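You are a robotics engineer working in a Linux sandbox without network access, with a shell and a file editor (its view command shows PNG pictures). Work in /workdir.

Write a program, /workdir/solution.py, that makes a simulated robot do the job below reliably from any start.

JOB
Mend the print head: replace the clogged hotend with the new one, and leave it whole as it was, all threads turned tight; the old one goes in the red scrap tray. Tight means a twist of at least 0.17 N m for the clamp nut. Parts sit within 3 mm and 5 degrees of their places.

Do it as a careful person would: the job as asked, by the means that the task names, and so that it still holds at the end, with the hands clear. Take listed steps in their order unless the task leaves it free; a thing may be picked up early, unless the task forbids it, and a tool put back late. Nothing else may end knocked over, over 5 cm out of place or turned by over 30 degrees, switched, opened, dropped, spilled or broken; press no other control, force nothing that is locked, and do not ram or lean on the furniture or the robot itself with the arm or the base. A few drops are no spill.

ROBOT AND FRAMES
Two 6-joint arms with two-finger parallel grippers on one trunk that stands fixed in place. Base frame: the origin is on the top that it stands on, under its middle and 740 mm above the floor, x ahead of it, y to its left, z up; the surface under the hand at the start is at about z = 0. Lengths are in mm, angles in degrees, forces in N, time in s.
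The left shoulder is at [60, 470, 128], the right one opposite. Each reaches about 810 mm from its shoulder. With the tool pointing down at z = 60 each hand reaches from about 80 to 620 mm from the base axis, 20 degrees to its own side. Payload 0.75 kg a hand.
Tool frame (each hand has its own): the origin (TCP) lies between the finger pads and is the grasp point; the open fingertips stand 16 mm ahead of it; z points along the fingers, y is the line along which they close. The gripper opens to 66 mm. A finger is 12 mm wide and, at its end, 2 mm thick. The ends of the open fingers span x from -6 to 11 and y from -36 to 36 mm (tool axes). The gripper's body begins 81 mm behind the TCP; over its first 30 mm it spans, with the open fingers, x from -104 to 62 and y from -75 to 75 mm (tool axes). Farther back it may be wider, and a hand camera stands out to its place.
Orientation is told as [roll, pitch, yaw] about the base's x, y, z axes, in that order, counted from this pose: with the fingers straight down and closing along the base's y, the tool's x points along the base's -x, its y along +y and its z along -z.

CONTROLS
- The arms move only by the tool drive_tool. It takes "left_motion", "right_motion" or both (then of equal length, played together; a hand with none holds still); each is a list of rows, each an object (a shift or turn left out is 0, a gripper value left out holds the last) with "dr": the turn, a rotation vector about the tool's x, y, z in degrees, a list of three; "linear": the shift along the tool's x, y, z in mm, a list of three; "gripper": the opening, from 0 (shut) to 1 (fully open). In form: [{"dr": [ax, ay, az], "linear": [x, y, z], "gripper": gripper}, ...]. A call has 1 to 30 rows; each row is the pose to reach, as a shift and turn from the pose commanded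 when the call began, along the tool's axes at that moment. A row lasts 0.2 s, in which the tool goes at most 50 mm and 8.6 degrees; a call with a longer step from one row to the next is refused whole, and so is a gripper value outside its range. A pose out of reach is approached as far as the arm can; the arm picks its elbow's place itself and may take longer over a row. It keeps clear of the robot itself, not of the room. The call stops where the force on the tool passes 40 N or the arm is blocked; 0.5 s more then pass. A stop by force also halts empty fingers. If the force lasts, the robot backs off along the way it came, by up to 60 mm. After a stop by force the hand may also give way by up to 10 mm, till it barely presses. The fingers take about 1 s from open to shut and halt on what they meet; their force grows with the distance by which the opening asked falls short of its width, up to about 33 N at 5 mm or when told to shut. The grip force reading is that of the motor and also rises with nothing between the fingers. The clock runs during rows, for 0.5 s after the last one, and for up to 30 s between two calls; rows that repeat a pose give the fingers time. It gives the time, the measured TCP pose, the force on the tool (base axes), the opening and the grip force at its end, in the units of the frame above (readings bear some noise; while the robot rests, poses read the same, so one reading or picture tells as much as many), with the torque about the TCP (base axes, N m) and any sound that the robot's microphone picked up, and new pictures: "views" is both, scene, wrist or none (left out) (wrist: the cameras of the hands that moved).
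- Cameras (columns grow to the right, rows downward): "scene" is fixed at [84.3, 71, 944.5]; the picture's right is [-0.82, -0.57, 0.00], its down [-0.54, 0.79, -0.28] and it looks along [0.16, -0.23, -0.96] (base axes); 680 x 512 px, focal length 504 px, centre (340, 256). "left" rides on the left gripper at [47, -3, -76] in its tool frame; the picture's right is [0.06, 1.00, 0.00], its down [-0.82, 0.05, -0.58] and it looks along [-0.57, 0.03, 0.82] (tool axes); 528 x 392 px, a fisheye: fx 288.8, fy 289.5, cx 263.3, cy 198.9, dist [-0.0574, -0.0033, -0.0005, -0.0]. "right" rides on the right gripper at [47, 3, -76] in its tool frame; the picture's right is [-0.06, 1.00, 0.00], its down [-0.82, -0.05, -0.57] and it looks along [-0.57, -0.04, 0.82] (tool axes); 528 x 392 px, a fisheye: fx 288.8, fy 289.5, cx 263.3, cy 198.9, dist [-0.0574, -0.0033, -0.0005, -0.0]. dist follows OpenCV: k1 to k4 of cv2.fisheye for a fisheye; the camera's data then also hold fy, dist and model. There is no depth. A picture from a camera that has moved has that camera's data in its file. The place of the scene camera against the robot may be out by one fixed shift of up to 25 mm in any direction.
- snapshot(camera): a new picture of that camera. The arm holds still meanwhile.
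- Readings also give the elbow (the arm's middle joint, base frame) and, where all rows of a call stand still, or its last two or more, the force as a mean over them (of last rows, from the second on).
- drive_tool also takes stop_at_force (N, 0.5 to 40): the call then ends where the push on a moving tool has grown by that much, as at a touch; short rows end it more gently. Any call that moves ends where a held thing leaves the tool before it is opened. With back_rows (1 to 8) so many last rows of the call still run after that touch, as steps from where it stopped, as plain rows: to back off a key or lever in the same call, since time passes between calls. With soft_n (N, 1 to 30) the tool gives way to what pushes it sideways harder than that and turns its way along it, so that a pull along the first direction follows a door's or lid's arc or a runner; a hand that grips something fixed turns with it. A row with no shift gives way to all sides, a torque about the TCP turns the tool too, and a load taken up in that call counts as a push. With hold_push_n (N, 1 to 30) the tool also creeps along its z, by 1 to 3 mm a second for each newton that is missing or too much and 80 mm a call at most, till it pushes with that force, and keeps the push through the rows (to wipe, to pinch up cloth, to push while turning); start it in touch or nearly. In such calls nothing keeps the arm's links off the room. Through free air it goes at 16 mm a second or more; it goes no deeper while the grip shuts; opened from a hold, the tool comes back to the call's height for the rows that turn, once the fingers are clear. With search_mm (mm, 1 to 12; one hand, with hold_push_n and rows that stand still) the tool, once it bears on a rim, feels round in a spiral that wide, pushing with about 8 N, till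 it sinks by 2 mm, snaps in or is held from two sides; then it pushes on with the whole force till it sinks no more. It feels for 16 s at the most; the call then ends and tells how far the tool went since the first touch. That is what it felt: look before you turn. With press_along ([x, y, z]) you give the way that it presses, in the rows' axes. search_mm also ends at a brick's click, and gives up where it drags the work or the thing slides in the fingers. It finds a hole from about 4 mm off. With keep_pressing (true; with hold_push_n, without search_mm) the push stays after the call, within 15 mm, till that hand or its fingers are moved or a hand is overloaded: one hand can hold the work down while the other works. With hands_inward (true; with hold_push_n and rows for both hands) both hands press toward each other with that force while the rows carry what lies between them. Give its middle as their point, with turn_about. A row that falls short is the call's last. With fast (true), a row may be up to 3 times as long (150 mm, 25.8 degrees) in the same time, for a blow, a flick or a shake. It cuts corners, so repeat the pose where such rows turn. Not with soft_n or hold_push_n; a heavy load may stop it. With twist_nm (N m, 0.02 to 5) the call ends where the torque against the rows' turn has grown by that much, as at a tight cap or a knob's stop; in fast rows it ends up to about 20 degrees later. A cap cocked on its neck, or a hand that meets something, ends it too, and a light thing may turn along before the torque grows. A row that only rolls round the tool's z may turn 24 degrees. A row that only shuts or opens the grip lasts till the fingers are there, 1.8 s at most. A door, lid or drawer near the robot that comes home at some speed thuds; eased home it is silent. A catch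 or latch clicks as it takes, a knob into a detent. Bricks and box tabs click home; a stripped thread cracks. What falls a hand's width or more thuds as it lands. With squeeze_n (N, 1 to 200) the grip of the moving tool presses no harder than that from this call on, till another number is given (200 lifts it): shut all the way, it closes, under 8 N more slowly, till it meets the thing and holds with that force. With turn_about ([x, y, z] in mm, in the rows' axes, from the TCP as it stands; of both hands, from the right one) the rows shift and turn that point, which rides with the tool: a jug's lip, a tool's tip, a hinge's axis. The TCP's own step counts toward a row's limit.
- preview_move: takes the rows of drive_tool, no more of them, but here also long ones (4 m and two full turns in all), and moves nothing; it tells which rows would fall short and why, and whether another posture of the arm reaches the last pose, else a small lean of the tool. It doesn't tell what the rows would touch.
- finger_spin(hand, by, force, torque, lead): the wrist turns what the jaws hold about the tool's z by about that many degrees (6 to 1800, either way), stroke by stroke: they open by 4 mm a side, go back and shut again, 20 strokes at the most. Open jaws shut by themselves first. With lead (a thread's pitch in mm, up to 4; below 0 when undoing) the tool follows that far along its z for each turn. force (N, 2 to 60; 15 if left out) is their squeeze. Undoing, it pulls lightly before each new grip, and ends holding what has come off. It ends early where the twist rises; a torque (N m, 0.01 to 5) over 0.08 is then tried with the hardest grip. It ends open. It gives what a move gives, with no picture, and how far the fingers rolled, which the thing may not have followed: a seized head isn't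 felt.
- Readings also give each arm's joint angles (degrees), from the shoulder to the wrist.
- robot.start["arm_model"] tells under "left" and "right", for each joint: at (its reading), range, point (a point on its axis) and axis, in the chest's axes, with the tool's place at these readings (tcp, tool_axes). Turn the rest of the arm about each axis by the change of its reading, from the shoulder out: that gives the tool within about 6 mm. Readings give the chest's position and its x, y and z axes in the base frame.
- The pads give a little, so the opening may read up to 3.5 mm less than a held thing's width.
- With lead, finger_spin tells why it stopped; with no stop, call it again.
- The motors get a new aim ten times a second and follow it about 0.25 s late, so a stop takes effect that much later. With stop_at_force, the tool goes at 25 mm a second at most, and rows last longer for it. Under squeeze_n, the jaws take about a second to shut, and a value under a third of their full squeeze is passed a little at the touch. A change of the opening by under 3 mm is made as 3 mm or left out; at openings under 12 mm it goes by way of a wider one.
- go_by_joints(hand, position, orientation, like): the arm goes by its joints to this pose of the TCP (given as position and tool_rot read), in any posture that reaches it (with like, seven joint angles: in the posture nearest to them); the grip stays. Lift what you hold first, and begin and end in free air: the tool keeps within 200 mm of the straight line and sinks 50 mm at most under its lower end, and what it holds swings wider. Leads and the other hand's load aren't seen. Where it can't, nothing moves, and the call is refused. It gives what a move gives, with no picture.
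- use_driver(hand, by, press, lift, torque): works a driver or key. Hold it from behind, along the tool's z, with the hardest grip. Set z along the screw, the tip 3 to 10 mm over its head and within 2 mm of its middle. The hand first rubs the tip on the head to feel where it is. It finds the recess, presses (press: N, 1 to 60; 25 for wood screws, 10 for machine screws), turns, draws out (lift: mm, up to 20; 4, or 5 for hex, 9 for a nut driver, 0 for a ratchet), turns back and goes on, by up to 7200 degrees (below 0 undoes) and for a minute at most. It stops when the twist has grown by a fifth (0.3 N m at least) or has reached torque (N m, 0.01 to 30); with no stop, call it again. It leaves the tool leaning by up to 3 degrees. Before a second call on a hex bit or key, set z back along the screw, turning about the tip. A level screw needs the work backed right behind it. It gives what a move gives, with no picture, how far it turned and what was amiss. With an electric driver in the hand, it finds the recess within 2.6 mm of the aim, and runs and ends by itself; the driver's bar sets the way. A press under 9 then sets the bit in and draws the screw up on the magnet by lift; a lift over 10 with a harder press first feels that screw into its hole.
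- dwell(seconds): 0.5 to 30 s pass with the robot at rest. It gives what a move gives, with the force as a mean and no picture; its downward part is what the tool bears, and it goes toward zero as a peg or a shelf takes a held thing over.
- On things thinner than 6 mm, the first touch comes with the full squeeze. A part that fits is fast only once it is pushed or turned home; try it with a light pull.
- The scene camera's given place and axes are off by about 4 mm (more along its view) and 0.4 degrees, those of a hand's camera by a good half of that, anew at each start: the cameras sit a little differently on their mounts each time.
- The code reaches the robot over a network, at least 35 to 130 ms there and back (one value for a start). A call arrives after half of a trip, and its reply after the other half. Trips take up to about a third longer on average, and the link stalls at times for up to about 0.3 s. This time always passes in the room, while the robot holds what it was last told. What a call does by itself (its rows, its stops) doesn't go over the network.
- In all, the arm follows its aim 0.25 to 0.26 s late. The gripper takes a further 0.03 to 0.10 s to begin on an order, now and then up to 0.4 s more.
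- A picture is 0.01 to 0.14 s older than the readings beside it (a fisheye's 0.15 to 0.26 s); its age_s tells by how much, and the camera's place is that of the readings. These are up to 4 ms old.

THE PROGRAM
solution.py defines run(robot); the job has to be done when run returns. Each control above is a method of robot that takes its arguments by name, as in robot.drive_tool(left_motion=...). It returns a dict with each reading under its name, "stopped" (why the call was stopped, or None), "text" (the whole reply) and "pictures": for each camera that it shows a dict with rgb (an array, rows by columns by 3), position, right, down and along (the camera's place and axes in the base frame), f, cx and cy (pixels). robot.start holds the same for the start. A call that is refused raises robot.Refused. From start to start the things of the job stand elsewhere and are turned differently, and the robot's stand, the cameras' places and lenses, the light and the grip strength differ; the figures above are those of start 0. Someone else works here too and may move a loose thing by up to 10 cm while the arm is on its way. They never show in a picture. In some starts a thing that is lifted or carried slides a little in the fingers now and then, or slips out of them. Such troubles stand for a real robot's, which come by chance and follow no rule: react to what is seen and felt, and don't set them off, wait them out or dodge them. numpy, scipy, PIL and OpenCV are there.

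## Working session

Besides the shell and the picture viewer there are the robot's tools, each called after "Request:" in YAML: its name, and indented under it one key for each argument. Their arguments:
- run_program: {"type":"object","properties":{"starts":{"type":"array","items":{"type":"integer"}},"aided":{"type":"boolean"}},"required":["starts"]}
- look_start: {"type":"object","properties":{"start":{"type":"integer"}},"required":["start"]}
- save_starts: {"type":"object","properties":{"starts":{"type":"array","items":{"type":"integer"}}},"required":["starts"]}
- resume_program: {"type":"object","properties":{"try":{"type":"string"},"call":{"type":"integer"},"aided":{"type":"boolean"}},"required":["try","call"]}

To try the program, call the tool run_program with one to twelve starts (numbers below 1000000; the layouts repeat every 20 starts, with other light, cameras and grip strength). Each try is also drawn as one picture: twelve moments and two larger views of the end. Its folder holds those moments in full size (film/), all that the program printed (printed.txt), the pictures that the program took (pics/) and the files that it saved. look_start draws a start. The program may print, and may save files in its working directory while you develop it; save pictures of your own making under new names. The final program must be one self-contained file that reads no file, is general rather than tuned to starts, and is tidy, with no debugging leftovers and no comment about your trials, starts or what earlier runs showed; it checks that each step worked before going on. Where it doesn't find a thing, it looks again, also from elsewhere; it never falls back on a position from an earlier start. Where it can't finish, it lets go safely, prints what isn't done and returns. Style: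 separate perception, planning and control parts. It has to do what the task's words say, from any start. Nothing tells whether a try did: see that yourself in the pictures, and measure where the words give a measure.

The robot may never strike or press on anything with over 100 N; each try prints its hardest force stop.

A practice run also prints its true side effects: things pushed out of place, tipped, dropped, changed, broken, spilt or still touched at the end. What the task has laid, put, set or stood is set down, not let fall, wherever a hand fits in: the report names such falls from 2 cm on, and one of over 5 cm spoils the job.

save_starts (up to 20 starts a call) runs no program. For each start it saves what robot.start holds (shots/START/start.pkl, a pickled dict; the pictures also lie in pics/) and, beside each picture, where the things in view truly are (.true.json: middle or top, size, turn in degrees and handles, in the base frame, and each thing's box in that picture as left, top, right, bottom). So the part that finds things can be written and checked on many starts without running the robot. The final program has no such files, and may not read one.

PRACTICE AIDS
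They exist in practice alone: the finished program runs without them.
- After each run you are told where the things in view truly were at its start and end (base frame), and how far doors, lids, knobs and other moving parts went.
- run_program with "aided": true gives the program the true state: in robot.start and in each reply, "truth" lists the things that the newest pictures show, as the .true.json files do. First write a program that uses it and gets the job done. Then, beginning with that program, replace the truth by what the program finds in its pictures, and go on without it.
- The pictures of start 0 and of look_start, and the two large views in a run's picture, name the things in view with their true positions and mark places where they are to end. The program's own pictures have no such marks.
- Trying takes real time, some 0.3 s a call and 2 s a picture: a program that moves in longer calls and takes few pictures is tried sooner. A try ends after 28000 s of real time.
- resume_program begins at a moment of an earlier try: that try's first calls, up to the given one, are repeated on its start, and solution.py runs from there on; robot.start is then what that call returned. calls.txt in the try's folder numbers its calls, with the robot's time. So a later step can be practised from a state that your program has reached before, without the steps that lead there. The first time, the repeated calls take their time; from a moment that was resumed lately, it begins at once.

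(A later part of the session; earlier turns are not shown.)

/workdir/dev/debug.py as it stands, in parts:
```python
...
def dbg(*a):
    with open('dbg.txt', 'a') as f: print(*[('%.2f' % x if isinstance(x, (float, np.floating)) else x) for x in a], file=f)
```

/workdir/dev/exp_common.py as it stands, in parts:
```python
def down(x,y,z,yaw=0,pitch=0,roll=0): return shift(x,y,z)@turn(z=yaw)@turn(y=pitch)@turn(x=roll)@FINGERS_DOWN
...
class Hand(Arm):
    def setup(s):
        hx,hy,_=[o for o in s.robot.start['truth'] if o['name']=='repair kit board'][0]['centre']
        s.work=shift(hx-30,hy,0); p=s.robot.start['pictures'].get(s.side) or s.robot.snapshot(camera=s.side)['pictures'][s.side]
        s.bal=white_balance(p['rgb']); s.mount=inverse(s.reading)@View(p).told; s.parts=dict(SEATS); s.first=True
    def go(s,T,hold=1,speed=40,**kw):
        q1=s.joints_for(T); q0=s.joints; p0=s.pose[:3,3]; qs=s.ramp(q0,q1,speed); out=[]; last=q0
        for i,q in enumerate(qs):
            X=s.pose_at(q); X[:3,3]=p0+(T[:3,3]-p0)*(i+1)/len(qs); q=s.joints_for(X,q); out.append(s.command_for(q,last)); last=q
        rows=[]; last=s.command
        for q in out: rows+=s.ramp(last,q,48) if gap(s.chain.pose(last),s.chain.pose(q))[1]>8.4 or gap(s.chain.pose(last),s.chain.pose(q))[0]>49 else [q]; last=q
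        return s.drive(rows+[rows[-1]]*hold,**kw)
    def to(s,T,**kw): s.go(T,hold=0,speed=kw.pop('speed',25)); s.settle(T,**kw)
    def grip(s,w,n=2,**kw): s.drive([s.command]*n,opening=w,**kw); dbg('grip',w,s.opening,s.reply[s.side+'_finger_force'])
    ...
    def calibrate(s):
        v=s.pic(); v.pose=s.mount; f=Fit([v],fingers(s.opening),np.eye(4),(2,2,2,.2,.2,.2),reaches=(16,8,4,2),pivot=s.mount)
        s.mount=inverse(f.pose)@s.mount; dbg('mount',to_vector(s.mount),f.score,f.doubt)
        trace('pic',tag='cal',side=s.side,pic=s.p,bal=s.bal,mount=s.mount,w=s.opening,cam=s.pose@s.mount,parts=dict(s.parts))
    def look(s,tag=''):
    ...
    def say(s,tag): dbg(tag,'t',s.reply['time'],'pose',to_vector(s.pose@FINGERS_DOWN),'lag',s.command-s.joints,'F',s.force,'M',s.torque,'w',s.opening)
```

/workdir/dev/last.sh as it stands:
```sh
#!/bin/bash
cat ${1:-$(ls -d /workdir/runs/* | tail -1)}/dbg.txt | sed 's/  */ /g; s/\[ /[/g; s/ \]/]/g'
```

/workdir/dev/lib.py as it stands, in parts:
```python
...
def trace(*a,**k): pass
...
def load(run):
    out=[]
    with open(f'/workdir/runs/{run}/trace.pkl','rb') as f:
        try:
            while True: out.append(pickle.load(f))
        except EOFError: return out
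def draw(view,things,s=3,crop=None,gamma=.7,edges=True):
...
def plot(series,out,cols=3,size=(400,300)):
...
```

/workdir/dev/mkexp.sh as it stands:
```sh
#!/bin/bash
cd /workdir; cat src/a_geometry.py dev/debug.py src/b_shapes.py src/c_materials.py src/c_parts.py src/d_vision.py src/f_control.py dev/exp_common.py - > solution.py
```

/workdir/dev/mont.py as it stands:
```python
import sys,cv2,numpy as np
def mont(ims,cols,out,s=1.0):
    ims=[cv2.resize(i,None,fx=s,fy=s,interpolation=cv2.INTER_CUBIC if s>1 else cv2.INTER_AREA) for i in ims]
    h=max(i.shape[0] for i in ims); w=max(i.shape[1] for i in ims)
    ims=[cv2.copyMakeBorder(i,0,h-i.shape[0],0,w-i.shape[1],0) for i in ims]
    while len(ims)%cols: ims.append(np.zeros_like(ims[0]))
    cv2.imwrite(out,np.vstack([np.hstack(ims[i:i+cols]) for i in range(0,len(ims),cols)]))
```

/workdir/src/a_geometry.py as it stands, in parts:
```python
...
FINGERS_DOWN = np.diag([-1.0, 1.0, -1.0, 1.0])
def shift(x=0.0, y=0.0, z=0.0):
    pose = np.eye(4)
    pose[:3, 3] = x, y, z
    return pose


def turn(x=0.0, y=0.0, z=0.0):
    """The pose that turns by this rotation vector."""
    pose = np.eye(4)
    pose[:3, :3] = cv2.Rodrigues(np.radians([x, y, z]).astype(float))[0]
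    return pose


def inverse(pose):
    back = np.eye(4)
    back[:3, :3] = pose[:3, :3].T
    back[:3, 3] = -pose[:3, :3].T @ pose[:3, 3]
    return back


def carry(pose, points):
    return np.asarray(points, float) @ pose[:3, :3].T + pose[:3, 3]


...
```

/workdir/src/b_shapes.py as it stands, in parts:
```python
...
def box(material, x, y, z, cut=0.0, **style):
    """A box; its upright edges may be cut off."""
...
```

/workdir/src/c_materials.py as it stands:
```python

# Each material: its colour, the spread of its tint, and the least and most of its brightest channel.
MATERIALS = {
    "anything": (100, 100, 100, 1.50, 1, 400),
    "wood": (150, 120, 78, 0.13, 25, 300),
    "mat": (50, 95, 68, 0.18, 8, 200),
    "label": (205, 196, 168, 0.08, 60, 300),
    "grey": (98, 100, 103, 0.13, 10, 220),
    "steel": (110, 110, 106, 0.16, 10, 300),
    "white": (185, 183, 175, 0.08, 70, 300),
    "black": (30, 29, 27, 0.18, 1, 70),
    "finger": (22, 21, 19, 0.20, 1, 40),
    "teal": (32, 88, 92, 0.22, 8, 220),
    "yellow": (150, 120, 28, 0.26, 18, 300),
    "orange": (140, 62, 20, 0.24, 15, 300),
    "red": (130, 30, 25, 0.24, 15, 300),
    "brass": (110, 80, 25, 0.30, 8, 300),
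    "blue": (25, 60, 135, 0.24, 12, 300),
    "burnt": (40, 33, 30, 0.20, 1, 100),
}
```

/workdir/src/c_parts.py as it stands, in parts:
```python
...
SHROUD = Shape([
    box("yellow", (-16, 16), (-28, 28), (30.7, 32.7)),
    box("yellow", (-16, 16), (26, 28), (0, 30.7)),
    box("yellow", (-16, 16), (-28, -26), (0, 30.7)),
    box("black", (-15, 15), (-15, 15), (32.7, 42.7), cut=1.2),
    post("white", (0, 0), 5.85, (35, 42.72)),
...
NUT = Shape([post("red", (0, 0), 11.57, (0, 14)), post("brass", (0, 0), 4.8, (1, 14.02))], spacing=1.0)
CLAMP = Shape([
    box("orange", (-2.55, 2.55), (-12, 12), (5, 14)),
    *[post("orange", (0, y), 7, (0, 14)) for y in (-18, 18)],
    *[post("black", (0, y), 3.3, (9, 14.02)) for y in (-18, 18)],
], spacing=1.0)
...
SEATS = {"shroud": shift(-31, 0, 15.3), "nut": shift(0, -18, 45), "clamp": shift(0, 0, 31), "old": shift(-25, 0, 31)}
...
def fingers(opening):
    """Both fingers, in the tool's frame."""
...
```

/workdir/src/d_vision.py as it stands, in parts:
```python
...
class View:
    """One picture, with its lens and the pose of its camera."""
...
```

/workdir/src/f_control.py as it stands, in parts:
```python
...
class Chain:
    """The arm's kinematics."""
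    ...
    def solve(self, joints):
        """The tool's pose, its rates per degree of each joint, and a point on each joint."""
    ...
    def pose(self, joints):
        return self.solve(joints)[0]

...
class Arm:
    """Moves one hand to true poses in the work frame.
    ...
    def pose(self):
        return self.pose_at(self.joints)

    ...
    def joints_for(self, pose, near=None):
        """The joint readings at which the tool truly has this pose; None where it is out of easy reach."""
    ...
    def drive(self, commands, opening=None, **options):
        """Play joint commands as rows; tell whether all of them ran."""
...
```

View /workdir/view/a.png

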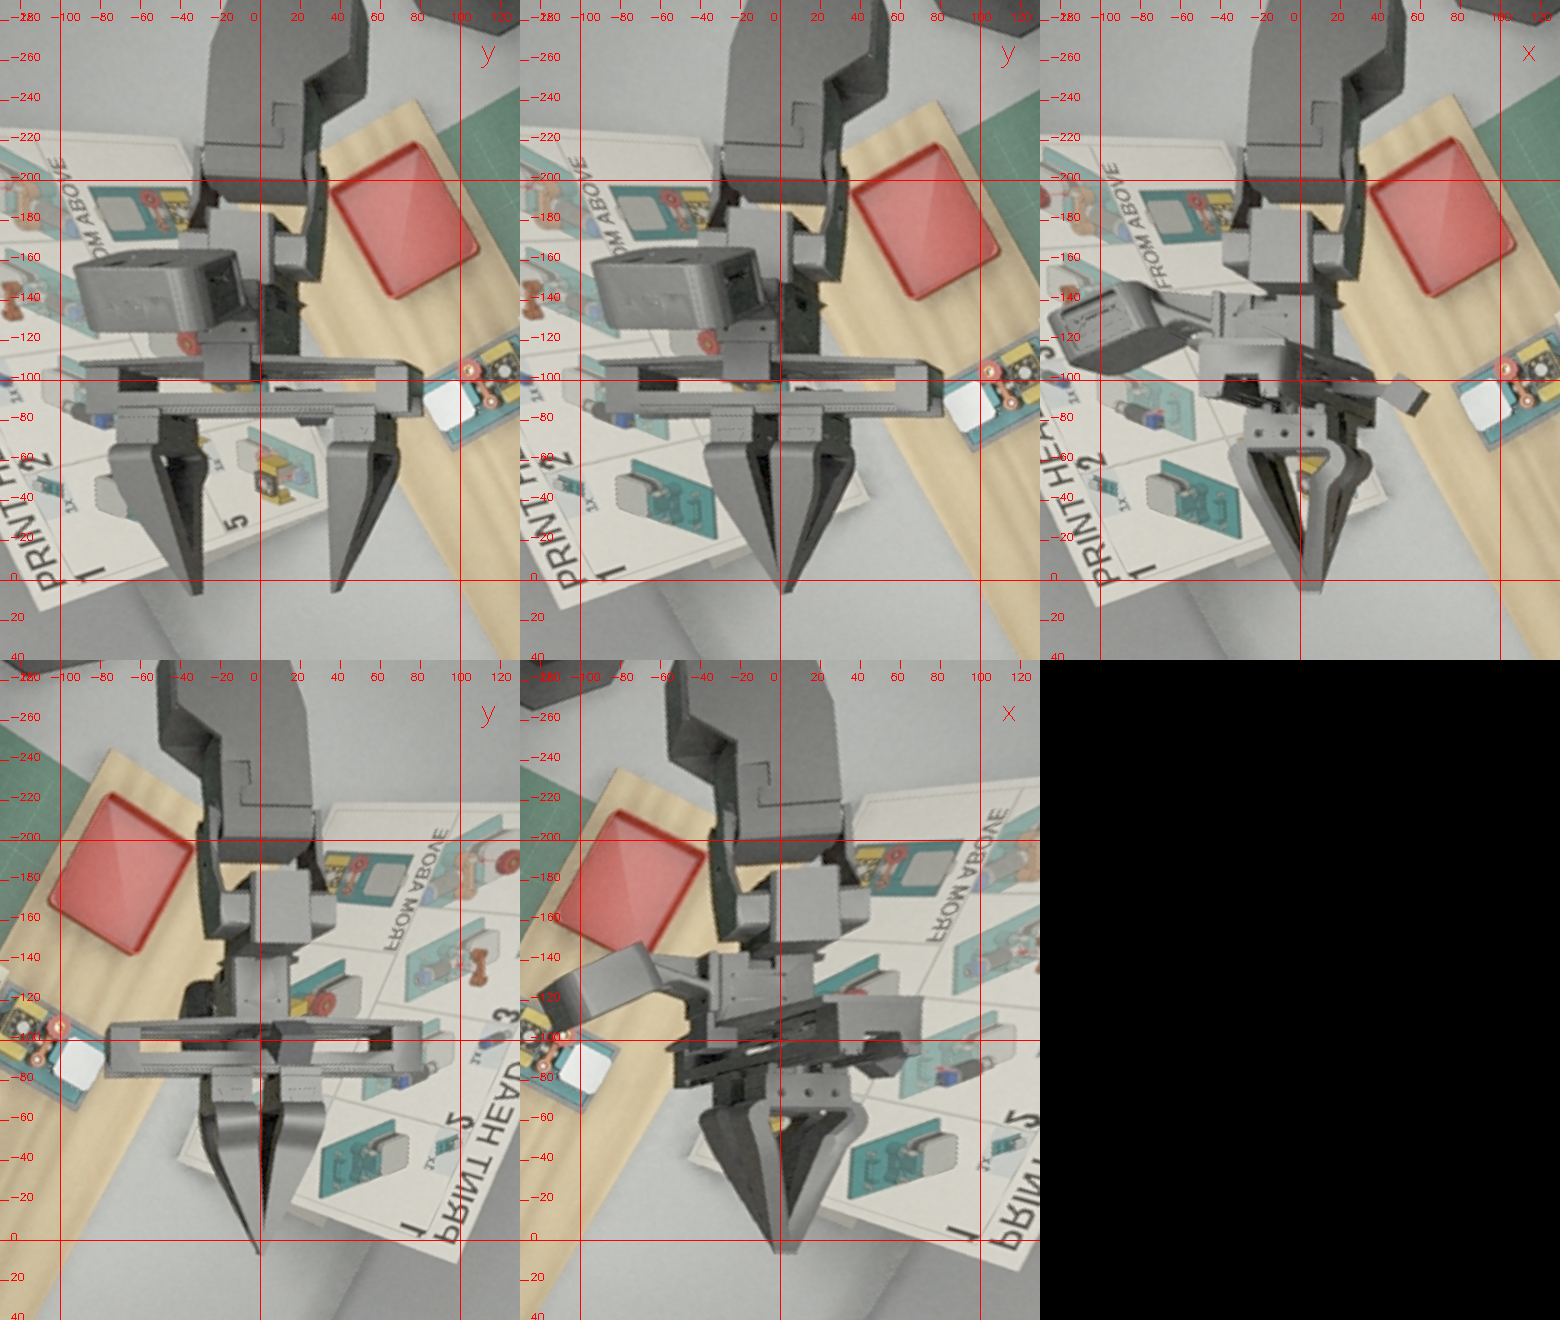

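```bash
cd /workdir && cat > dev/hold.py <<'EOF'
exec(open('dev/lib.py').read())
exec(open('dev/exp_common.py').read())
from scipy.spatial import cKDTree
import itertools
def hand(w): return fingers(w).solids+[box('black',(-24,24),(-75,75),(-105,-73)),box('black',(20,62),(-10,10),(-100,-73)),box('black',(-106,-30),(-27,27),(-145,-95)),box('black',(-35,35),(-35,35),(-235,-100))]
def pts(solids): return np.vstack([np.linspace(s.starts,s.ends,7).reshape(-1,3) for s in solids])
def dist(P,solids,pose):
    Q=carry(inverse(pose),P); return min((Q@s.normals.T-s.offsets).max(1).min() for s in solids)
class Rb: start=pickle.load(open('shots/0/start.pkl','rb'))
L=Arm(Rb,'left')
HL,HR=hand(0),hand(66); PL,PR=pts(HL),pts(HR)
def lp(az,tilt,roll,p=(17,3,39.3)): return shift(*p)@turn(z=az)@turn(y=tilt)@turn(z=roll)@FINGERS_DOWN@shift(-3.7,0,-16)
if __name__=='__main__':
  for lean in (0,15):
    res=[]
    for az,tilt,roll in itertools.product(range(30,101,10),range(30,71,5),range(-180,180,15)):
        T=lp(az,tilt,roll); W=carry(T,PL); d=1e9
        for z in (52,65,80):
            R=down(-28,0,z,pitch=-lean); d=min(d,dist(W,HR,R),dist(carry(R,PR),HL,T))
        e=min(W[:,2].min()-9.3,99); 
        s=min(dist(W,SHROUD.solids,SEATS['shroud']),dist(W,NUT.solids,SEATS['nut']),dist(W,CLAMP.solids,SEATS['clamp']))
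        if d>15 and e>25:
            qs=[]
            for h in ((290,-55),(240,-105),(190,-55),(240,-5)):
                L.work=shift(*h); qs.append(L.joints_for(T))
            if all(q is not None for q in qs): res.append((round(d,1),az,tilt,roll,round(s,1),round(W[:,0].max()),qs[1],qs[3]))
    res.sort(key=lambda r:-r[0])
    print(lean,len(res))
    for r in res[:8]+sorted([r for r in res if r[0]>22],key=lambda r:r[2])[:8]: print(r)
EOF
python3 dev/hold.py | sed 's/  */ /g; s/array//g; s/np.float64//g'
```

```text
0 0
15 7
((20.7), 50, 60, 150, (7.2), 195, ([ 53.75, 48.19, 68.24, 67.02, 65.96, -137.81]), ([ 46.29, 35.25, 93.68, 69.04, 67.13, -153. ]))
((20.2), 30, 50, 45, (11.4), 211, ([ 55.01, 63.54, 32.66, 49.78, 89.79, 127.01]), ([ 48.62, 42.33, 74.14, 49.48, 81.29, 107.55]))
((19.7), 40, 60, 150, (8.9), 217, ([ 53.22, 55.39, 53.93, 62.17, 77.77, -135.46]), ([ 46.16, 40.22, 83.94, 62.66, 76.49, -151.95]))
((18.8), 40, 55, 135, (8.9), 203, ([ 54.24, 54.01, 53.6 , 57.08, 76.59, -147.34]), ([ 47.33, 38.36, 84.08, 58.33, 73.96, -163.76]))
((17.7), 40, 50, -45, (9.7), 202, ([55.01, 54.82, 49.91, 51.64, 76.85, 36.66]), ([48.3 , 38.13, 82.17, 53.53, 72.3 , 19.93]))
((17.4), 40, 55, -135, (10.3), 207, ([ 54.19, 55.5 , 50.67, 56.78, 77.48, -56.13]), ([ 47.36, 39.28, 82.34, 58.11, 74.44, -73.01]))
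((15.5), 50, 50, -45, (7.9), 194, ([55.5 , 47.67, 63.87, 54.73, 64.79, 37.23]), ([48.46, 33.37, 91.13, 58.43, 62.85, 21.36]))
```

```bash
cd /workdir && cat > /tmp/h.py <<'EOF'
__name__='x'
exec(open('dev/hold.py').read())
def dense(solids,step=5):
    out=[]
    for s in solids:
        lo,hi=s.corners.min(0),s.corners.max(0); g=np.stack(np.meshgrid(*[np.linspace(a,b,int((b-a)/step)+2) for a,b in zip(lo,hi)]),-1).reshape(-1,3)
        d=(g@s.normals.T-s.offsets).max(1); out+= [g[(d<.01)&(d>-step*.8)]]
    return np.vstack(out+[pts(solids)])
DL=dense(HL,12)
for name,Rs,w in (('lean0',[down(-28,0,z) for z in (52,72)],66),('lean15',[down(-28,0,z,pitch=-15) for z in (52,72)],66),('lean25',[down(-30,0,z,pitch=-25) for z in (48,68)],66),('yaw-90',[down(-31,0,z,yaw=-90) for z in (65,85)],40)):
    tree=cKDTree(np.vstack([carry(R,dense(hand(w))) for R in Rs])); res=[]
    for az,tilt,roll in itertools.product(range(40,101,10),range(30,71,5),range(-180,180,15)):
        T=lp(az,tilt,roll); W=carry(T,DL)
        e=W[:,2].min()-9.3
        if e<18: continue
        d=tree.query(W,distance_upper_bound=45)[0].min()
        if d>15:
            qs=[]
            for h in ((290,-55),(240,-105),(190,-55),(240,-5)):
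                L.work=shift(*h); qs.append(L.joints_for(T))
            if all(q is not None for q in qs): res.append((round(min(d,99),1),az,tilt,roll,round(e),round(W[:,0].max()),qs[1].round(),qs[3].round()))
    res.sort(key=lambda r:-r[0])
    print(name,len(res))
    for r in res[:5]+sorted([r for r in res if r[0]>22],key=lambda r:r[2])[:4]: print(r)
EOF
python3 /tmp/h.py | sed 's/  */ /g; s/array//g; s/np.float64//g'
```

```text
lean0 0
lean15 25
((28.3), 50, 60, 150, 25, 195, ([ 54., 48., 68., 67., 66., -138.]), ([ 46., 35., 94., 69., 67., -153.]))
((27.3), 40, 50, -30, 18, 204, ([55., 55., 50., 52., 77., 51.]), ([48., 38., 82., 54., 72., 35.]))
((25.2), 40, 55, -135, 26, 207, ([ 54., 56., 51., 57., 77., -56.]), ([ 47., 39., 82., 58., 74., -73.]))
((25.2), 50, 50, -30, 18, 190, ([55., 48., 64., 55., 65., 52.]), ([48., 33., 91., 59., 63., 36.]))
((24.4), 40, 60, 150, 25, 217, ([ 53., 55., 54., 62., 78., -135.]), ([ 46., 40., 84., 63., 76., -152.]))
((27.3), 40, 50, -30, 18, 204, ([55., 55., 50., 52., 77., 51.]), ([48., 38., 82., 54., 72., 35.]))
((25.2), 50, 50, -30, 18, 190, ([55., 48., 64., 55., 65., 52.]), ([48., 33., 91., 59., 63., 36.]))
((23.8), 40, 50, -45, 26, 202, ([55., 55., 50., 52., 77., 37.]), ([48., 38., 82., 54., 72., 20.]))
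((23.3), 50, 50, -45, 26, 194, ([55., 48., 64., 55., 65., 37.]), ([48., 33., 91., 58., 63., 21.]))
lean25 116
((43.5), 40, 60, -150, 25, 210, ([ 53., 56., 52., 62., 78., -75.]), ([ 46., 41., 83., 63., 77., -91.]))
((43.4), 40, 50, -45, 26, 202, ([55., 55., 50., 52., 77., 37.]), ([48., 38., 82., 54., 72., 20.]))
((39.2), 40, 45, -45, 26, 198, ([56., 54., 48., 46., 77., 40.]), ([50., 37., 82., 49., 71., 24.]))
((38.0), 40, 50, -30, 18, 204, ([55., 55., 50., 52., 77., 51.]), ([48., 38., 82., 54., 72., 35.]))
((37.9), 40, 55, 135, 26, 203, ([ 54., 54., 54., 57., 77., -147.]), ([ 47., 38., 84., 58., 74., -164.]))
((30.4), 40, 40, -45, 27, 193, ([58., 54., 46., 41., 77., 44.]), ([51., 36., 81., 44., 69., 28.]))
((24.1), 50, 40, -45, 27, 186, ([58., 47., 59., 42., 66., 48.]), ([52., 31., 89., 47., 60., 32.]))
((22.2), 40, 40, 30, 27, 178, ([ 58., 52., 49., 41., 76., 118.]), ([ 51., 35., 83., 44., 69., 102.]))
((39.2), 40, 45, -45, 26, 198, ([56., 54., 48., 46., 77., 40.]), ([50., 37., 82., 49., 71., 24.]))
yaw-90 6
((22.8), 40, 60, 150, 25, 217, ([ 53., 55., 54., 62., 78., -135.]), ([ 46., 40., 84., 63., 76., -152.]))
((21.5), 50, 60, 150, 25, 195, ([ 54., 48., 68., 67., 66., -138.]), ([ 46., 35., 94., 69., 67., -153.]))
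((18.2), 40, 55, 150, 26, 208, ([ 54., 54., 53., 57., 77., -132.]), ([ 47., 38., 84., 58., 74., -149.]))
((18.2), 60, 60, 150, 25, 168, ([ 55., 43., 79., 74., 55., -140.]), ([ 47., 31., 102., 77., 58., -155.]))
((15.3), 40, 60, -150, 25, 210, ([ 53., 56., 52., 62., 78., -75.]), ([ 46., 41., 83., 63., 77., -91.]))
((22.8), 40, 60, 150, 25, 217, ([ 53., 55., 54., 62., 78., -135.]), ([ 46., 40., 84., 63., 76., -152.]))
```

```bash
cd /workdir && cat > /tmp/k.py <<'EOF'
exec(open('dev/lib.py').read())
T=load('008_start0'); st=[t for t in T if t['kind']=='start'][0]['start']; C=Chain(st,'right')
D=[t for t in T if t['kind']=='drive' and t['side']=='right']
X=[];Y=[]
for t in D:
    _,J,_=C.solve(t['q']); r=t['reply']; 
    tau=np.degrees(J[:3].T@np.array(r['right_contact_force']))/1000+J[3:].T@np.array(r['right_wrist_torque'])
    X.append(t['cmd']-t['q']); Y.append(tau)
X=np.array(X);Y=np.array(Y)
for j in range(6):
    p=np.polyfit(X[:,j],Y[:,j],1); print(j,p,np.std(Y[:,j]-np.polyval(p,X[:,j])))
plot([(f'J{j+1}',[(X[:,j],Y[:,j])]) for j in range(6)],'view/a.png')
print(D[-3]['reply']['text'])
EOF
python3 /tmp/k.py
```

```text
0 [-0.35  0.07] 0.2393969466961213
1 [-1.67 -0.58] 1.150644781298369
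2 [-2.06  0.16] 0.6215908185957248
3 [-0.19  0.07] 0.09610559806467928
4 [-0.99 -0.24] 0.3738332543512679
5 [-0.11 -0.01] 0.03483910137196853
time: 52.3
left_position: [309.2, 366.2, 219.0]
left_tool_rot: [-0.6, 0.1, 0.0]
left_contact_force: [2.1, -0.5, 0.3]
left_mean force: [1.53, -0.56, 0.42]
left_wrist_torque: [0.07, 0.03, 0.01]
left_gripper_width: 66.0
left_finger_force: 0.0
left_joint angles: [22.2, -16.9, 0.0, 109.4, 0.6, 87.3, 22.1]
left_elbow: [32.0, 480.9, 432.1]
right_position: [384.0, -169.3, 53.0]
right_tool_rot: [-0.4, 1.8, -3.8]
right_contact_force: [-4.8, -2.5, 20.7]
right_mean force: [-4.62, -2.64, 21.21]
right_wrist_torque: [-0.74, 0.31, -0.16]
right_gripper_width: 55.5
right_finger_force: 32.5
right_joint angles: [42.4, 23.8, 0.0, 91.1, 1.1, 66.8, 45.7]
right_elbow: [190.2, -351.9, 379.0]
right joints allow a turn about the tool's z of: [130.0, -220.0]
chest position: [-0.0, -0.0, 127.9]
chest axes: [[1.0, 0.0, 0.0003], [0.0, 1.0, -0.0001], [-0.0003, 0.0001, 1.0]]
```

View /workdir/view/a.png

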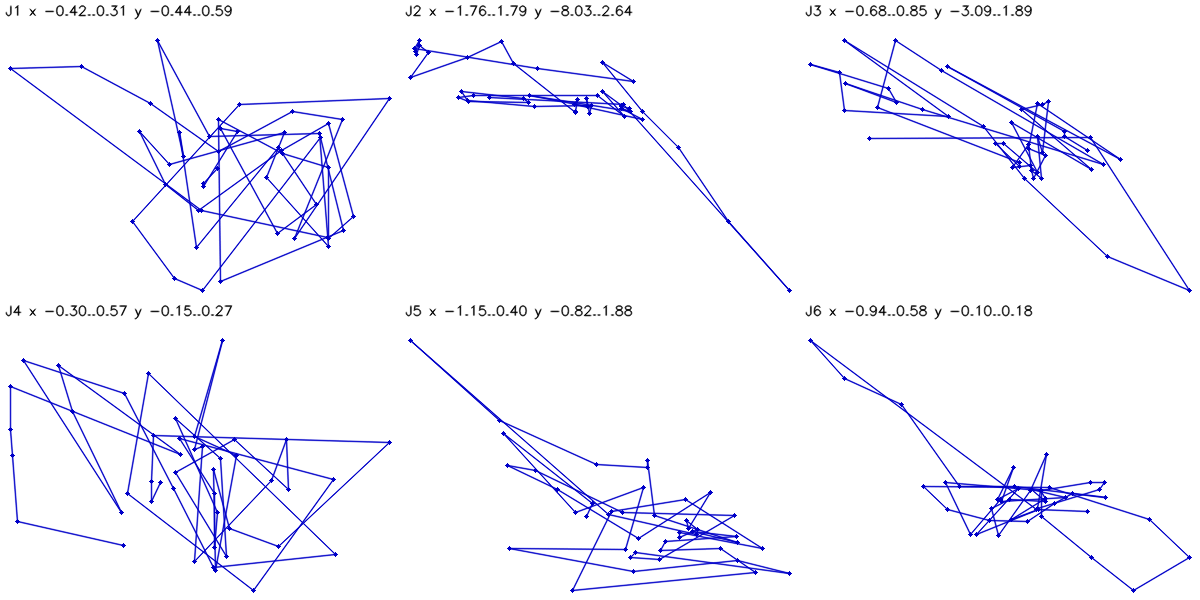

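```bash
cd /workdir && dev/mkexp.sh <<'EOF'
def run(robot):
    L=Hand(robot,'left'); A=Hand(robot,'right'); L.setup(); A.setup()
    trace('start',start=robot.start)
    L.go(down(20,420,220))
    A.go(down(20,-90,140)); A.grip(44); A.calibrate(); A.grip(66)
    A.go(down(-15,-10,105)); A.look(); A.grip(0); A.go(down(100,-80,100)); A.to(down(100,-80,30),across=1,height=1)
    for z in (27,24,22): A.go(down(100,-80,z),hold=2); A.say('down')
    while A.force[2]<18: A.go(down(100,-80,23),hold=2); A.say('down')
    c=A.command.copy(); trace('mark')
    for j,a in enumerate((.8,.6,.6,1.5,1.2,1.5)):
        for s in (.33,.66,1,.5,0,-.5,-1,-.5,0):
            A.drive([c+s*a*np.eye(6)[j]]*3)
    A.go(down(100,-80,100))
EOF
```

```text
(no output)
```

Request:
run_program:
  starts: [0,6]
  aided: true

```text
start 0: the program ran to its end; ended at 97 s after 77 calls; force stops 0; side effects: none; picture: runs/010_start0/film.png
truly, at the start (base frame, mm): new hotend middle [177.0, 72.0, 11.0], turned -19.0 degrees; hotend clamp middle [290.0, -55.0, 38.0], turned -90.0 degrees; clamp nut middle [290.0, -73.0, 52.0], turned -90.0 degrees; fan shroud middle [259.0, -55.0, 37.0], turned -90.0 degrees; clogged hotend middle [265.0, -55.0, 31.0], turned -90.0 degrees; red scrap tray top [280.0, -245.0, 13.0], turned -90.0 degrees; print head carriage middle [297.0, -55.0, 30.0], turned -90.0 degrees; repair kit board middle [320.0, -55.0, 8.0], turned -90.0 degrees; red scrap tray middle [280.0, -245.0, 20.0], turned -90.0 degrees; print head leaflet middle [564.0, -241.0, 133.0], turned -95.0 degrees
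truly, at the end (base frame, mm): new hotend middle [177.0, 72.0, 11.0], turned -19.0 degrees; hotend clamp middle [290.0, -58.0, 38.0], turned -90.0 degrees; clamp nut middle [290.0, -76.0, 52.0], turned -90.0 degrees; fan shroud middle [259.0, -58.0, 37.0], turned -90.0 degrees; clogged hotend middle [265.0, -57.0, 31.0], turned -91.0 degrees; red scrap tray top [279.0, -248.0, 13.0], turned -90.0 degrees; print head carriage middle [297.0, -58.0, 30.0], turned -90.0 degrees; repair kit board middle [320.0, -58.0, 8.0], turned -90.0 degrees; red scrap tray middle [279.0, -248.0, 20.0], turned -90.0 degrees; print head leaflet middle [564.0, -241.0, 133.0], turned -95.0 degrees; yellow towel middle [375.0, 439.0, 25.0], its own corners [[405.0, 539.0, 8.0], [305.0, 458.0, 1.0], [349.0, 318.0, 3.0], [424.0, 486.0, 15.0]], 20% lying open

start 6: the program ran to its end; ended at 89 s after 74 calls; force stops 0; side effects: none; picture: runs/010_start6/film.png
truly, at the start (base frame, mm): new hotend middle [130.0, 21.0, 20.0], turned -100.0 degrees; hotend clamp middle [190.0, -55.0, 38.0], turned -90.0 degrees; clamp nut middle [190.0, -73.0, 52.0], turned -90.0 degrees; fan shroud middle [159.0, -55.0, 37.0], turned -90.0 degrees; clogged hotend middle [165.0, -55.0, 31.0], turned -90.0 degrees; red scrap tray top [180.0, -245.0, 13.0], turned -90.0 degrees; print head carriage middle [197.0, -55.0, 30.0], turned -90.0 degrees; repair kit board middle [220.0, -55.0, 8.0], turned -90.0 degrees; print head leaflet middle [480.0, -173.0, 133.0], turned -81.0 degrees; red scrap tray middle [180.0, -245.0, 20.0], turned -90.0 degrees
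truly, at the end (base frame, mm): new hotend middle [133.0, 27.0, 20.0], turned -100.0 degrees; hotend clamp middle [193.0, -51.0, 38.0], turned -90.0 degrees; clamp nut middle [193.0, -69.0, 52.0], turned -90.0 degrees; fan shroud middle [162.0, -51.0, 37.0], turned -90.0 degrees; clogged hotend middle [167.0, -52.0, 31.0], turned -89.0 degrees; red scrap tray top [183.0, -241.0, 13.0], turned -90.0 degrees; print head carriage middle [200.0, -51.0, 30.0], turned -90.0 degrees; repair kit board middle [222.0, -51.0, 8.0], turned -90.0 degrees; red scrap tray middle [183.0, -241.0, 20.0], turned -90.0 degrees; print head leaflet middle [480.0, -173.0, 133.0], turned -81.0 degrees; yellow towel middle [275.0, 439.0, 25.0], its own corners [[305.0, 539.0, 8.0], [205.0, 458.0, 1.0], [249.0, 318.0, 3.0], [324.0, 486.0, 15.0]], 20% lying open
```

```bash
cd /workdir && cat > /tmp/k.py <<'EOF'
exec(open('dev/lib.py').read())
S=[]
for run in ('010_start0','010_start6'):
    T=load(run); st=[t for t in T if t['kind']=='start'][0]['start']; C=Chain(st,'right')
    D=T[[t['kind'] for t in T].index('mark')+1:-1]
    X=[];Y=[];Q=[]
    for t in D:
        _,J,_=C.solve(t['q']); r=t['reply']; 
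        tau=np.degrees(J[:3].T@np.array(r['right_mean force']))/1000+J[3:].T@np.array(r['right_wrist_torque'])
        X.append(t['cmd']-t['q']); Y.append(tau); Q.append(t['q'])
    X=np.array(X);Y=np.array(Y); Q=np.array(Q)
    for j in range(6):
        s=slice(9*j,9*j+9)
        p=np.polyfit(X[s,j],Y[s,j],1); print(j,p,np.std(Y[s,j]-np.polyval(p,X[s,j])),np.ptp(Q[s],axis=0))
    print(np.linalg.lstsq(np.c_[X,np.ones(len(X))],Y,rcond=None)[0].T)
    S+=[(f'J{j+1}',[(X[:,j],Y[:,j]),(X[9*j:9*j+9,j],Y[9*j:9*j+9,j])]) for j in range(6)]
plot(S,'view/a.png',size=(360,220))
EOF
python3 /tmp/k.py
```

```text
0 [-1. -0.] 0.15630614519950004 [0.17 0.05 0.09 0.38 0.12 0.33]
1 [-2.41 -5.22] 0.4164115101590913 [0.03 0.1  0.18 0.08 0.23 0.16]
2 [-3.44 -1.24] 0.4201543329773553 [0.05 0.14 0.25 0.08 0.32 0.08]
3 [-0.53  0.39] 0.13741975862458417 [0.79 0.03 0.05 1.93 0.07 1.  ]
4 [-1.56 -0.19] 0.4447331217360622 [0.22 0.27 0.47 0.46 0.63 0.52]
5 [-0.08 -0.01] 0.026933759776051766 [0.07 0.07 0.14 0.13 0.22 1.7 ]
[[-0.73 -0.21 -0.09 -0.83  0.08  0.02  0.45]
 [-0.05 -2.59 -1.14  0.74  0.95 -0.   -2.85]
 [ 0.1  -0.51 -2.6   0.74 -1.09 -0.22 -0.67]
 [-0.26 -0.    0.02 -0.49  0.03 -0.08  0.05]
 [ 0.08  0.74 -1.45  0.29 -1.35 -0.19  0.73]
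 [ 0.01  0.02 -0.01 -0.07 -0.01 -0.09 -0.06]]
0 [-1.04  0.09] 0.08762835878277896 [0.16 0.05 0.08 0.35 0.11 0.35]
1 [-1.4  -5.36] 0.2760600803341878 [0.06 0.16 0.25 0.07 0.32 0.1 ]
2 [-4.47 -0.44] 0.4695062464316724 [0.05 0.24 0.39 0.07 0.52 0.08]
3 [-0.61  0.46] 0.1118911727183365 [0.82 0.08 0.15 1.85 0.18 0.68]
4 [-1.06  0.2 ] 0.18287104361971915 [0.1  0.12 0.19 0.25 0.97 0.25]
5 [-0.11 -0.05] 0.024453802943722097 [0.16 0.05 0.08 0.35 0.13 2.03]
[[-0.99  0.07 -0.11 -0.48 -0.04  0.06  0.32]
 [-0.39 -2.33 -1.07 -0.42  0.79  0.2  -2.65]
 [-0.23 -1.18 -2.31  0.08 -1.08  1.04 -0.68]
 [-0.43  0.12  0.04 -0.3   0.03 -0.13  0.11]
 [-0.03  0.21 -1.11  0.28 -1.18  0.58  0.49]
 [ 0.03  0.01 -0.01 -0.07 -0.01 -0.11 -0.02]]
```

View /workdir/view/a.png

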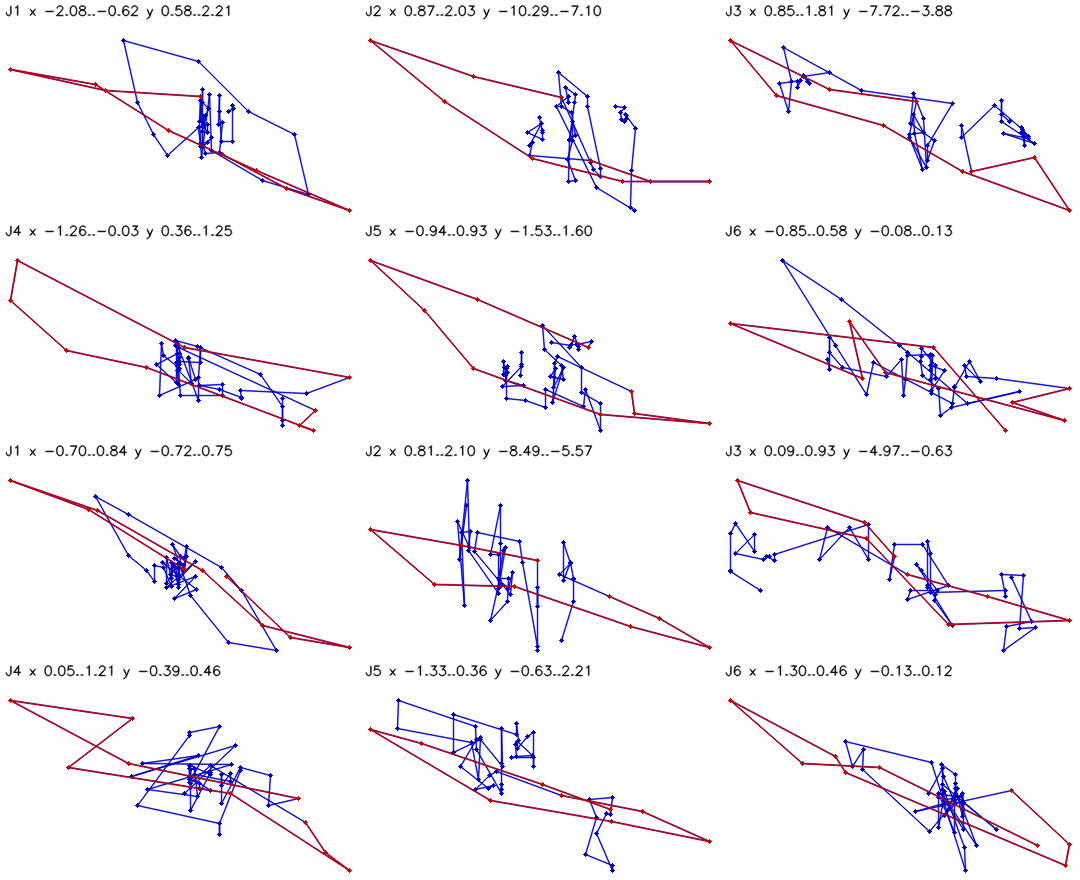

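```bash
cd /workdir && cat >> dev/exp_common.py <<'EOF'
    def give(s,F,point=(3,0,14)):
        tool,J,_=s.chain.solve(s.joints); F=np.array(F,float); M=np.cross(tool[:3,:3]@point,F)/1000
        return (np.degrees(J[:3].T@F)/1000+J[3:].T@M)/np.array([1.1,5,4,.65,1.6,.12])
    def push(s,F,n=2):
        lag=s.lag.copy(); c=s.command+s.give(F); s.drive(list(np.linspace(s.command,c,n+1)[1:])+[c]); s.lag=lag
def lp(az,tilt,roll,p=(17,3,39.3)): return shift(*p)@turn(z=az)@turn(y=tilt)@turn(z=roll)@FINGERS_DOWN@shift(-3.7,0,-16)
EOF
dev/mkexp.sh <<'EOF'
def run(robot):
    L=Hand(robot,'left'); A=Hand(robot,'right'); L.setup(); A.setup()
    trace('start',start=robot.start)
    A.go(down(20,-190,200))
    L.go(down(20,120,140)); L.grip(44); L.calibrate(); L.grip(66)
    L.go(down(0,40,120,roll=-15)); L.look()
    L.go(lp(45,48,-45,(20,10,75))); L.look(); L.to(lp(45,48,-45,(19,3,50)),across=1,height=1); L.look(); L.grip(0); L.look()
    L.to(lp(45,48,-45,(19,3,44)),across=1,height=1); L.say('L')
    for i in range(12):
        L.push((0,0,-4)); L.say('Lpush')
        if L.force[2]>20: break
    L.look('pressing')
    A.go(down(-20,-110,130,pitch=-20)); A.grip(44); A.calibrate(); A.grip(66)
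    A.go(down(-45,-20,100,pitch=-20)); A.look(); A.to(down(-30,0,78,pitch=-20),across=1); A.look()
    A.to(down(-30,0,50,pitch=-20),speed=10); A.look(); A.say('pre')
    A.grip(48,n=3); A.say('gripped'); A.look('gripped')
    for i in range(14):
        A.push((0,0,2.5)); A.say('pull'); dbg('   L',A.reply['left_position'],A.reply['left_contact_force'],[l for l in A.reply['text'].split('\n') if 'sound' in l or 'heard' in l])
        if A.pose[2,3]>58: break
    A.look('pulled')
    A.go(down(-30,0,72,pitch=-20)); A.parts.pop('shroud'); A.look('up')
EOF
```

```text
(no output)
```

Request:
run_program:
  starts: [0]
  aided: true

```text
start 0: the program ran to its end; ended at 54 s after 52 calls; force stops 0; side effects: printhead base is still touched; printhead shroud is still touched; picture: runs/011_start0/film.png
truly, at the start (base frame, mm): new hotend middle [177.0, 72.0, 11.0], turned -19.0 degrees; hotend clamp middle [290.0, -55.0, 38.0], turned -90.0 degrees; clamp nut middle [290.0, -73.0, 52.0], turned -90.0 degrees; fan shroud middle [259.0, -55.0, 37.0], turned -90.0 degrees; clogged hotend middle [265.0, -55.0, 31.0], turned -90.0 degrees; red scrap tray top [280.0, -245.0, 13.0], turned -90.0 degrees; print head carriage middle [297.0, -55.0, 30.0], turned -90.0 degrees; repair kit board middle [320.0, -55.0, 8.0], turned -90.0 degrees; red scrap tray middle [280.0, -245.0, 20.0], turned -90.0 degrees; print head leaflet middle [564.0, -241.0, 133.0], turned -95.0 degrees
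truly, at the end (base frame, mm): new hotend middle [177.0, 72.0, 11.0], turned -19.0 degrees; hotend clamp middle [293.0, -60.0, 38.0], turned -90.0 degrees; clamp nut middle [293.0, -78.0, 52.0], turned -90.0 degrees; fan shroud middle [258.0, -61.0, 56.0], turned -89.0 degrees; clogged hotend middle [268.0, -59.0, 31.0], turned -91.0 degrees; red scrap tray top [282.0, -250.0, 13.0], turned -90.0 degrees; print head carriage middle [301.0, -60.0, 30.0], turned -90.0 degrees; repair kit board middle [323.0, -60.0, 8.0], turned -90.0 degrees; red scrap tray middle [282.0, -250.0, 20.0], turned -90.0 degrees; print head leaflet middle [564.0, -241.0, 133.0], turned -95.0 degrees
```

```bash
cd /workdir && dev/last.sh | grep -v -e settled -e '^grip' | cut -c1-210; cat > dev/show.py <<'EOF'
exec(open('/workdir/dev/lib.py').read())
import os
run=sys.argv[1] if sys.argv[1]!='-' else sorted(os.listdir('/workdir/runs'))[-1]
P=[t for t in load(run) if t['kind']=='pic']
s=float(os.environ.get('S',1.5)); ims=[]
for a in sys.argv[2:]:
    for t in ([P[int(a)]] if a.lstrip('-').isdigit() else [t for t in P if t['tag']==a]):
        v=View(t['pic'],t['bal']); v.pose=t['cam']; c=os.environ.get('C')
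        ims.append(draw(v,[],s=s,crop=eval(c) if c else None))
mont(ims,int(os.environ.get('N',2)),'/workdir/view/a.png')
EOF
python3 dev/show.py - pressing gripped pulled up
```

```text
mount [50.03 -2.98 -74.36 -28.17 -26.45 83.63] 0.66 [0.28 0.22 0.3 0.14 0.17 0.09]
look 0.42 158.15 innov [-1.41 2.31 0.33 -1.14 0.48 0.86] doubt [0.51 0.4 0.36 0.18 0.25 0.13] pos [-1.29 38.36 123.26]
look 0.46 197.77 innov [0.77 0.41 0.14 0.05 -0.06 0.4] doubt [0.27 0.24 0.21 0.18 0.16 0.12] pos [35.07 17.95 84.43]
look 0.40 160.63 innov [-0.2 0.04 0.39 -0.12 -0.21 -0.07] doubt [0.19 0.17 0.17 0.17 0.16 0.12] pos [30. 10.91 59.75]
look 0.18 36.11 innov [-1.57 -0.95 0.47 0.34 -0.32 0.22] doubt [0.54 0.59 0.58 0.35 0.31 0.23] pos [30.72 10.23 59.06]
L t 17.40 pose [30.15 10.16 52.62 -34.22 34.15 0.07] lag [-0.02 -0.7 -0.25 -0.72 0.19 -0.08] F [2.5 -2.9 1.8] M [0. 0.07 0.03] w 0.00
Lpush t 18.60 pose [30.81 11.34 52.52 -33.75 33.81 -0.42] lag [-0.02 -0.29 0.38 -0.97 -0.25 -0.13] F [-0.7 -0.8 5.1] M [-0.12 -0.04 0.05] w 0.00
Lpush t 19.80 pose [31.8 12.04 52.54 -33.55 33.32 -0.68] lag [-0.01 0.27 0.69 -1.4 -0.27 -0.09] F [1.9 -2.5 7.9] M [-0.03 0.11 0.04] w 0.00
Lpush t 21.00 pose [32.68 13.14 52.45 -33.18 32.8 -0.91] lag [-0.02 0.88 0.96 -1.67 -0.31 -0.16] F [1.5 -1.7 12.7] M [-0.14 0.16 0.] w 0.00
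Lpush t 22.20 pose [33.07 14.14 52.75 -33.13 32.44 -1.17] lag [0. 1.59 0.94 -2.32 -0.24 0.08] F [2.1 -3.6 15.4] M [-0.11 0.18 -0.05] w 0.00
Lpush t 23.50 pose [32.87 14.15 52.76 -33.02 31.95 -1.4] lag [-0.12 2.26 0.99 -2.86 -0. 0.16] F [-0.8 -0.9 18.9] M [-0.23 0.08 0.11] w 0.00
Lpush t 24.70 pose [32.75 14.43 52.66 -32.8 31.81 -1.72] lag [-0.17 2.67 1.45 -3.46 -0.25 0.17] F [1.2 -2.6 25.] M [-0.28 0.25 0.] w 0.00
look pressing 0.14 27.05 innov [-2.07 -1.09 0.17 0.39 -0.19 0.23] doubt [0.44 0.43 0.47 0.3 0.3 0.24] pos [32.75 14.43 52.66]
mount [46.82 4.36 -76.69 -26.87 -28.63 90.26] 0.63 [0.28 0.26 0.3 0.16 0.17 0.1]
look 0.45 199.02 innov [-6.91 -15.76 3.07 1.79 1.36 3.99] doubt [0.34 0.8 0.44 0.47 0.24 0.11] pos [-53.82 -6.57 98.76]
look 0.55 193.67 innov [-0.68 1.24 1.52 -0.17 0.13 0.17] doubt [0.21 0.54 0.23 0.42 0.19 0.12] pos [-30.96 -1.26 78.61]
look 0.50 173.37 innov [0.81 1.1 -1.68 0.04 -0.15 -0.12] doubt [0.1 0.33 0.18 0.38 0.15 0.1] pos [-28.81 -1.06 48.91]
pre t 39.10 pose [-28.81 -1.06 48.91 -0.26 -20.09 -0.61] lag [-0.1 -0.84 0.24 0.38 -0.66 -0.46] F [1.2 2.2 -0.6] M [-0.04 0.03 -0.03] w 66.00
look gripped 0.53 173.23 innov [0.59 -0.35 -0.34 0.33 0.02 -0.29] doubt [0.1 0.35 0.18 0.41 0.17 0.1] pos [-28.08 -0.64 49.]
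pull t 42.60 pose [-28.08 -0.64 49. -0.03 -20.21 -0.48] lag [-0.1 -1.02 -0.01 0.27 -0.47 -0.34] F [-0.6 2.5 -1.3] M [-0.13 0.06 -0.05] w 55.40
 L [321.7, -39.1, 52.5] [0.3, -1.5, 25.5] []
pull t 43.80 pose [-28.08 -0.54 48.9 -0.03 -20.21 -0.48] lag [-0.1 -1.27 -0.16 0.05 -0.47 -0.34] F [-0.1 0.1 -0.2] M [-0.21 0.08 -0.16] w 55.40
 L [321.7, -39.1, 52.5] [0.1, -0.2, 26.2] []
pull t 45.00 pose [-28.08 -0.54 48.9 -0.03 -20.21 -0.48] lag [-0.1 -1.5 -0.34 -0.16 -0.48 -0.34] F [-0.5 -0.8 -2.6] M [-0.01 0.01 -0.08] w 55.40
 L [321.7, -39.1, 52.5] [-1.1, 0.7, 26.5] []
pull t 46.30 pose [-28.08 -0.54 48.9 -0.03 -20.21 -0.48] lag [-0.1 -1.72 -0.51 -0.38 -0.48 -0.34] F [-0.9 -0.9 -4.9] M [-0.02 0.05 -0.09] w 55.40
 L [321.7, -39.1, 52.5] [0.1, -1.0, 26.1] []
pull t 47.50 pose [-28.08 -0.45 49. -0.03 -20.21 -0.48] lag [-0.11 -1.95 -0.65 -0.6 -0.52 -0.34] F [-1.7 -1.2 -9.8] M [0.04 0.12 -0.06] w 55.40
 L [321.7, -39.1, 52.5] [1.0, -1.1, 25.5] []
pull t 48.70 pose [-28.11 -0.02 53.16 0.15 -20.62 -0.45] lag [-0.27 -1.74 -0.74 -0.48 -0.83 -0.51] F [-4.2 -4.7 -4.9] M [0.01 0.14 -0.06] w 55.40
 L [321.9, -39.0, 52.3] [-0.1, 0.3, 26.2] ['heard: pop']
pull t 50.00 pose [-28.22 0.07 53.46 0.18 -20.62 -0.25] lag [-0.28 -1.91 -0.94 -0.72 -0.8 -0.31] F [-3.4 -4.4 -4.4] M [-0.22 0.17 -0.13] w 55.40
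 L [321.9, -38.9, 52.3] [-0.2, 0.8, 25.1] []
pull t 51.20 pose [-28.33 0.08 54.38 0.26 -20.72 -0.33] lag [-0.33 -2.01 -1.15 -0.85 -0.83 -0.47] F [-4.4 -5.3 -6.] M [-0.07 0.25 -0.1] w 55.40
 L [321.9, -38.8, 52.3] [0.4, 0.9, 25.9] []
pull t 52.40 pose [-24.71 2.48 60.89 0.85 -21.45 -0.03] lag [-0.18 -1.84 -0.77 -0.53 -0.96 -0.1] F [-3.6 -4.9 -3.7] M [-0.16 0.03 -0.13] w 55.40
 L [322.0, -38.5, 52.3] [-0.3, 1.3, 24.9] []
look pulled 0.47 164.56 innov [-0.2 0.06 -0.14 0.17 0.05 -0.06] doubt [0.13 0.48 0.21 0.51 0.15 0.12] pos [-24.81 2.46 60.76]
look up 0.39 163.36 innov [0.05 -0.55 0.07 0.26 0.15 -0.09] doubt [0.16 0.55 0.24 0.5 0.17 0.11] pos [-31.39 -0.59 68.44]
```

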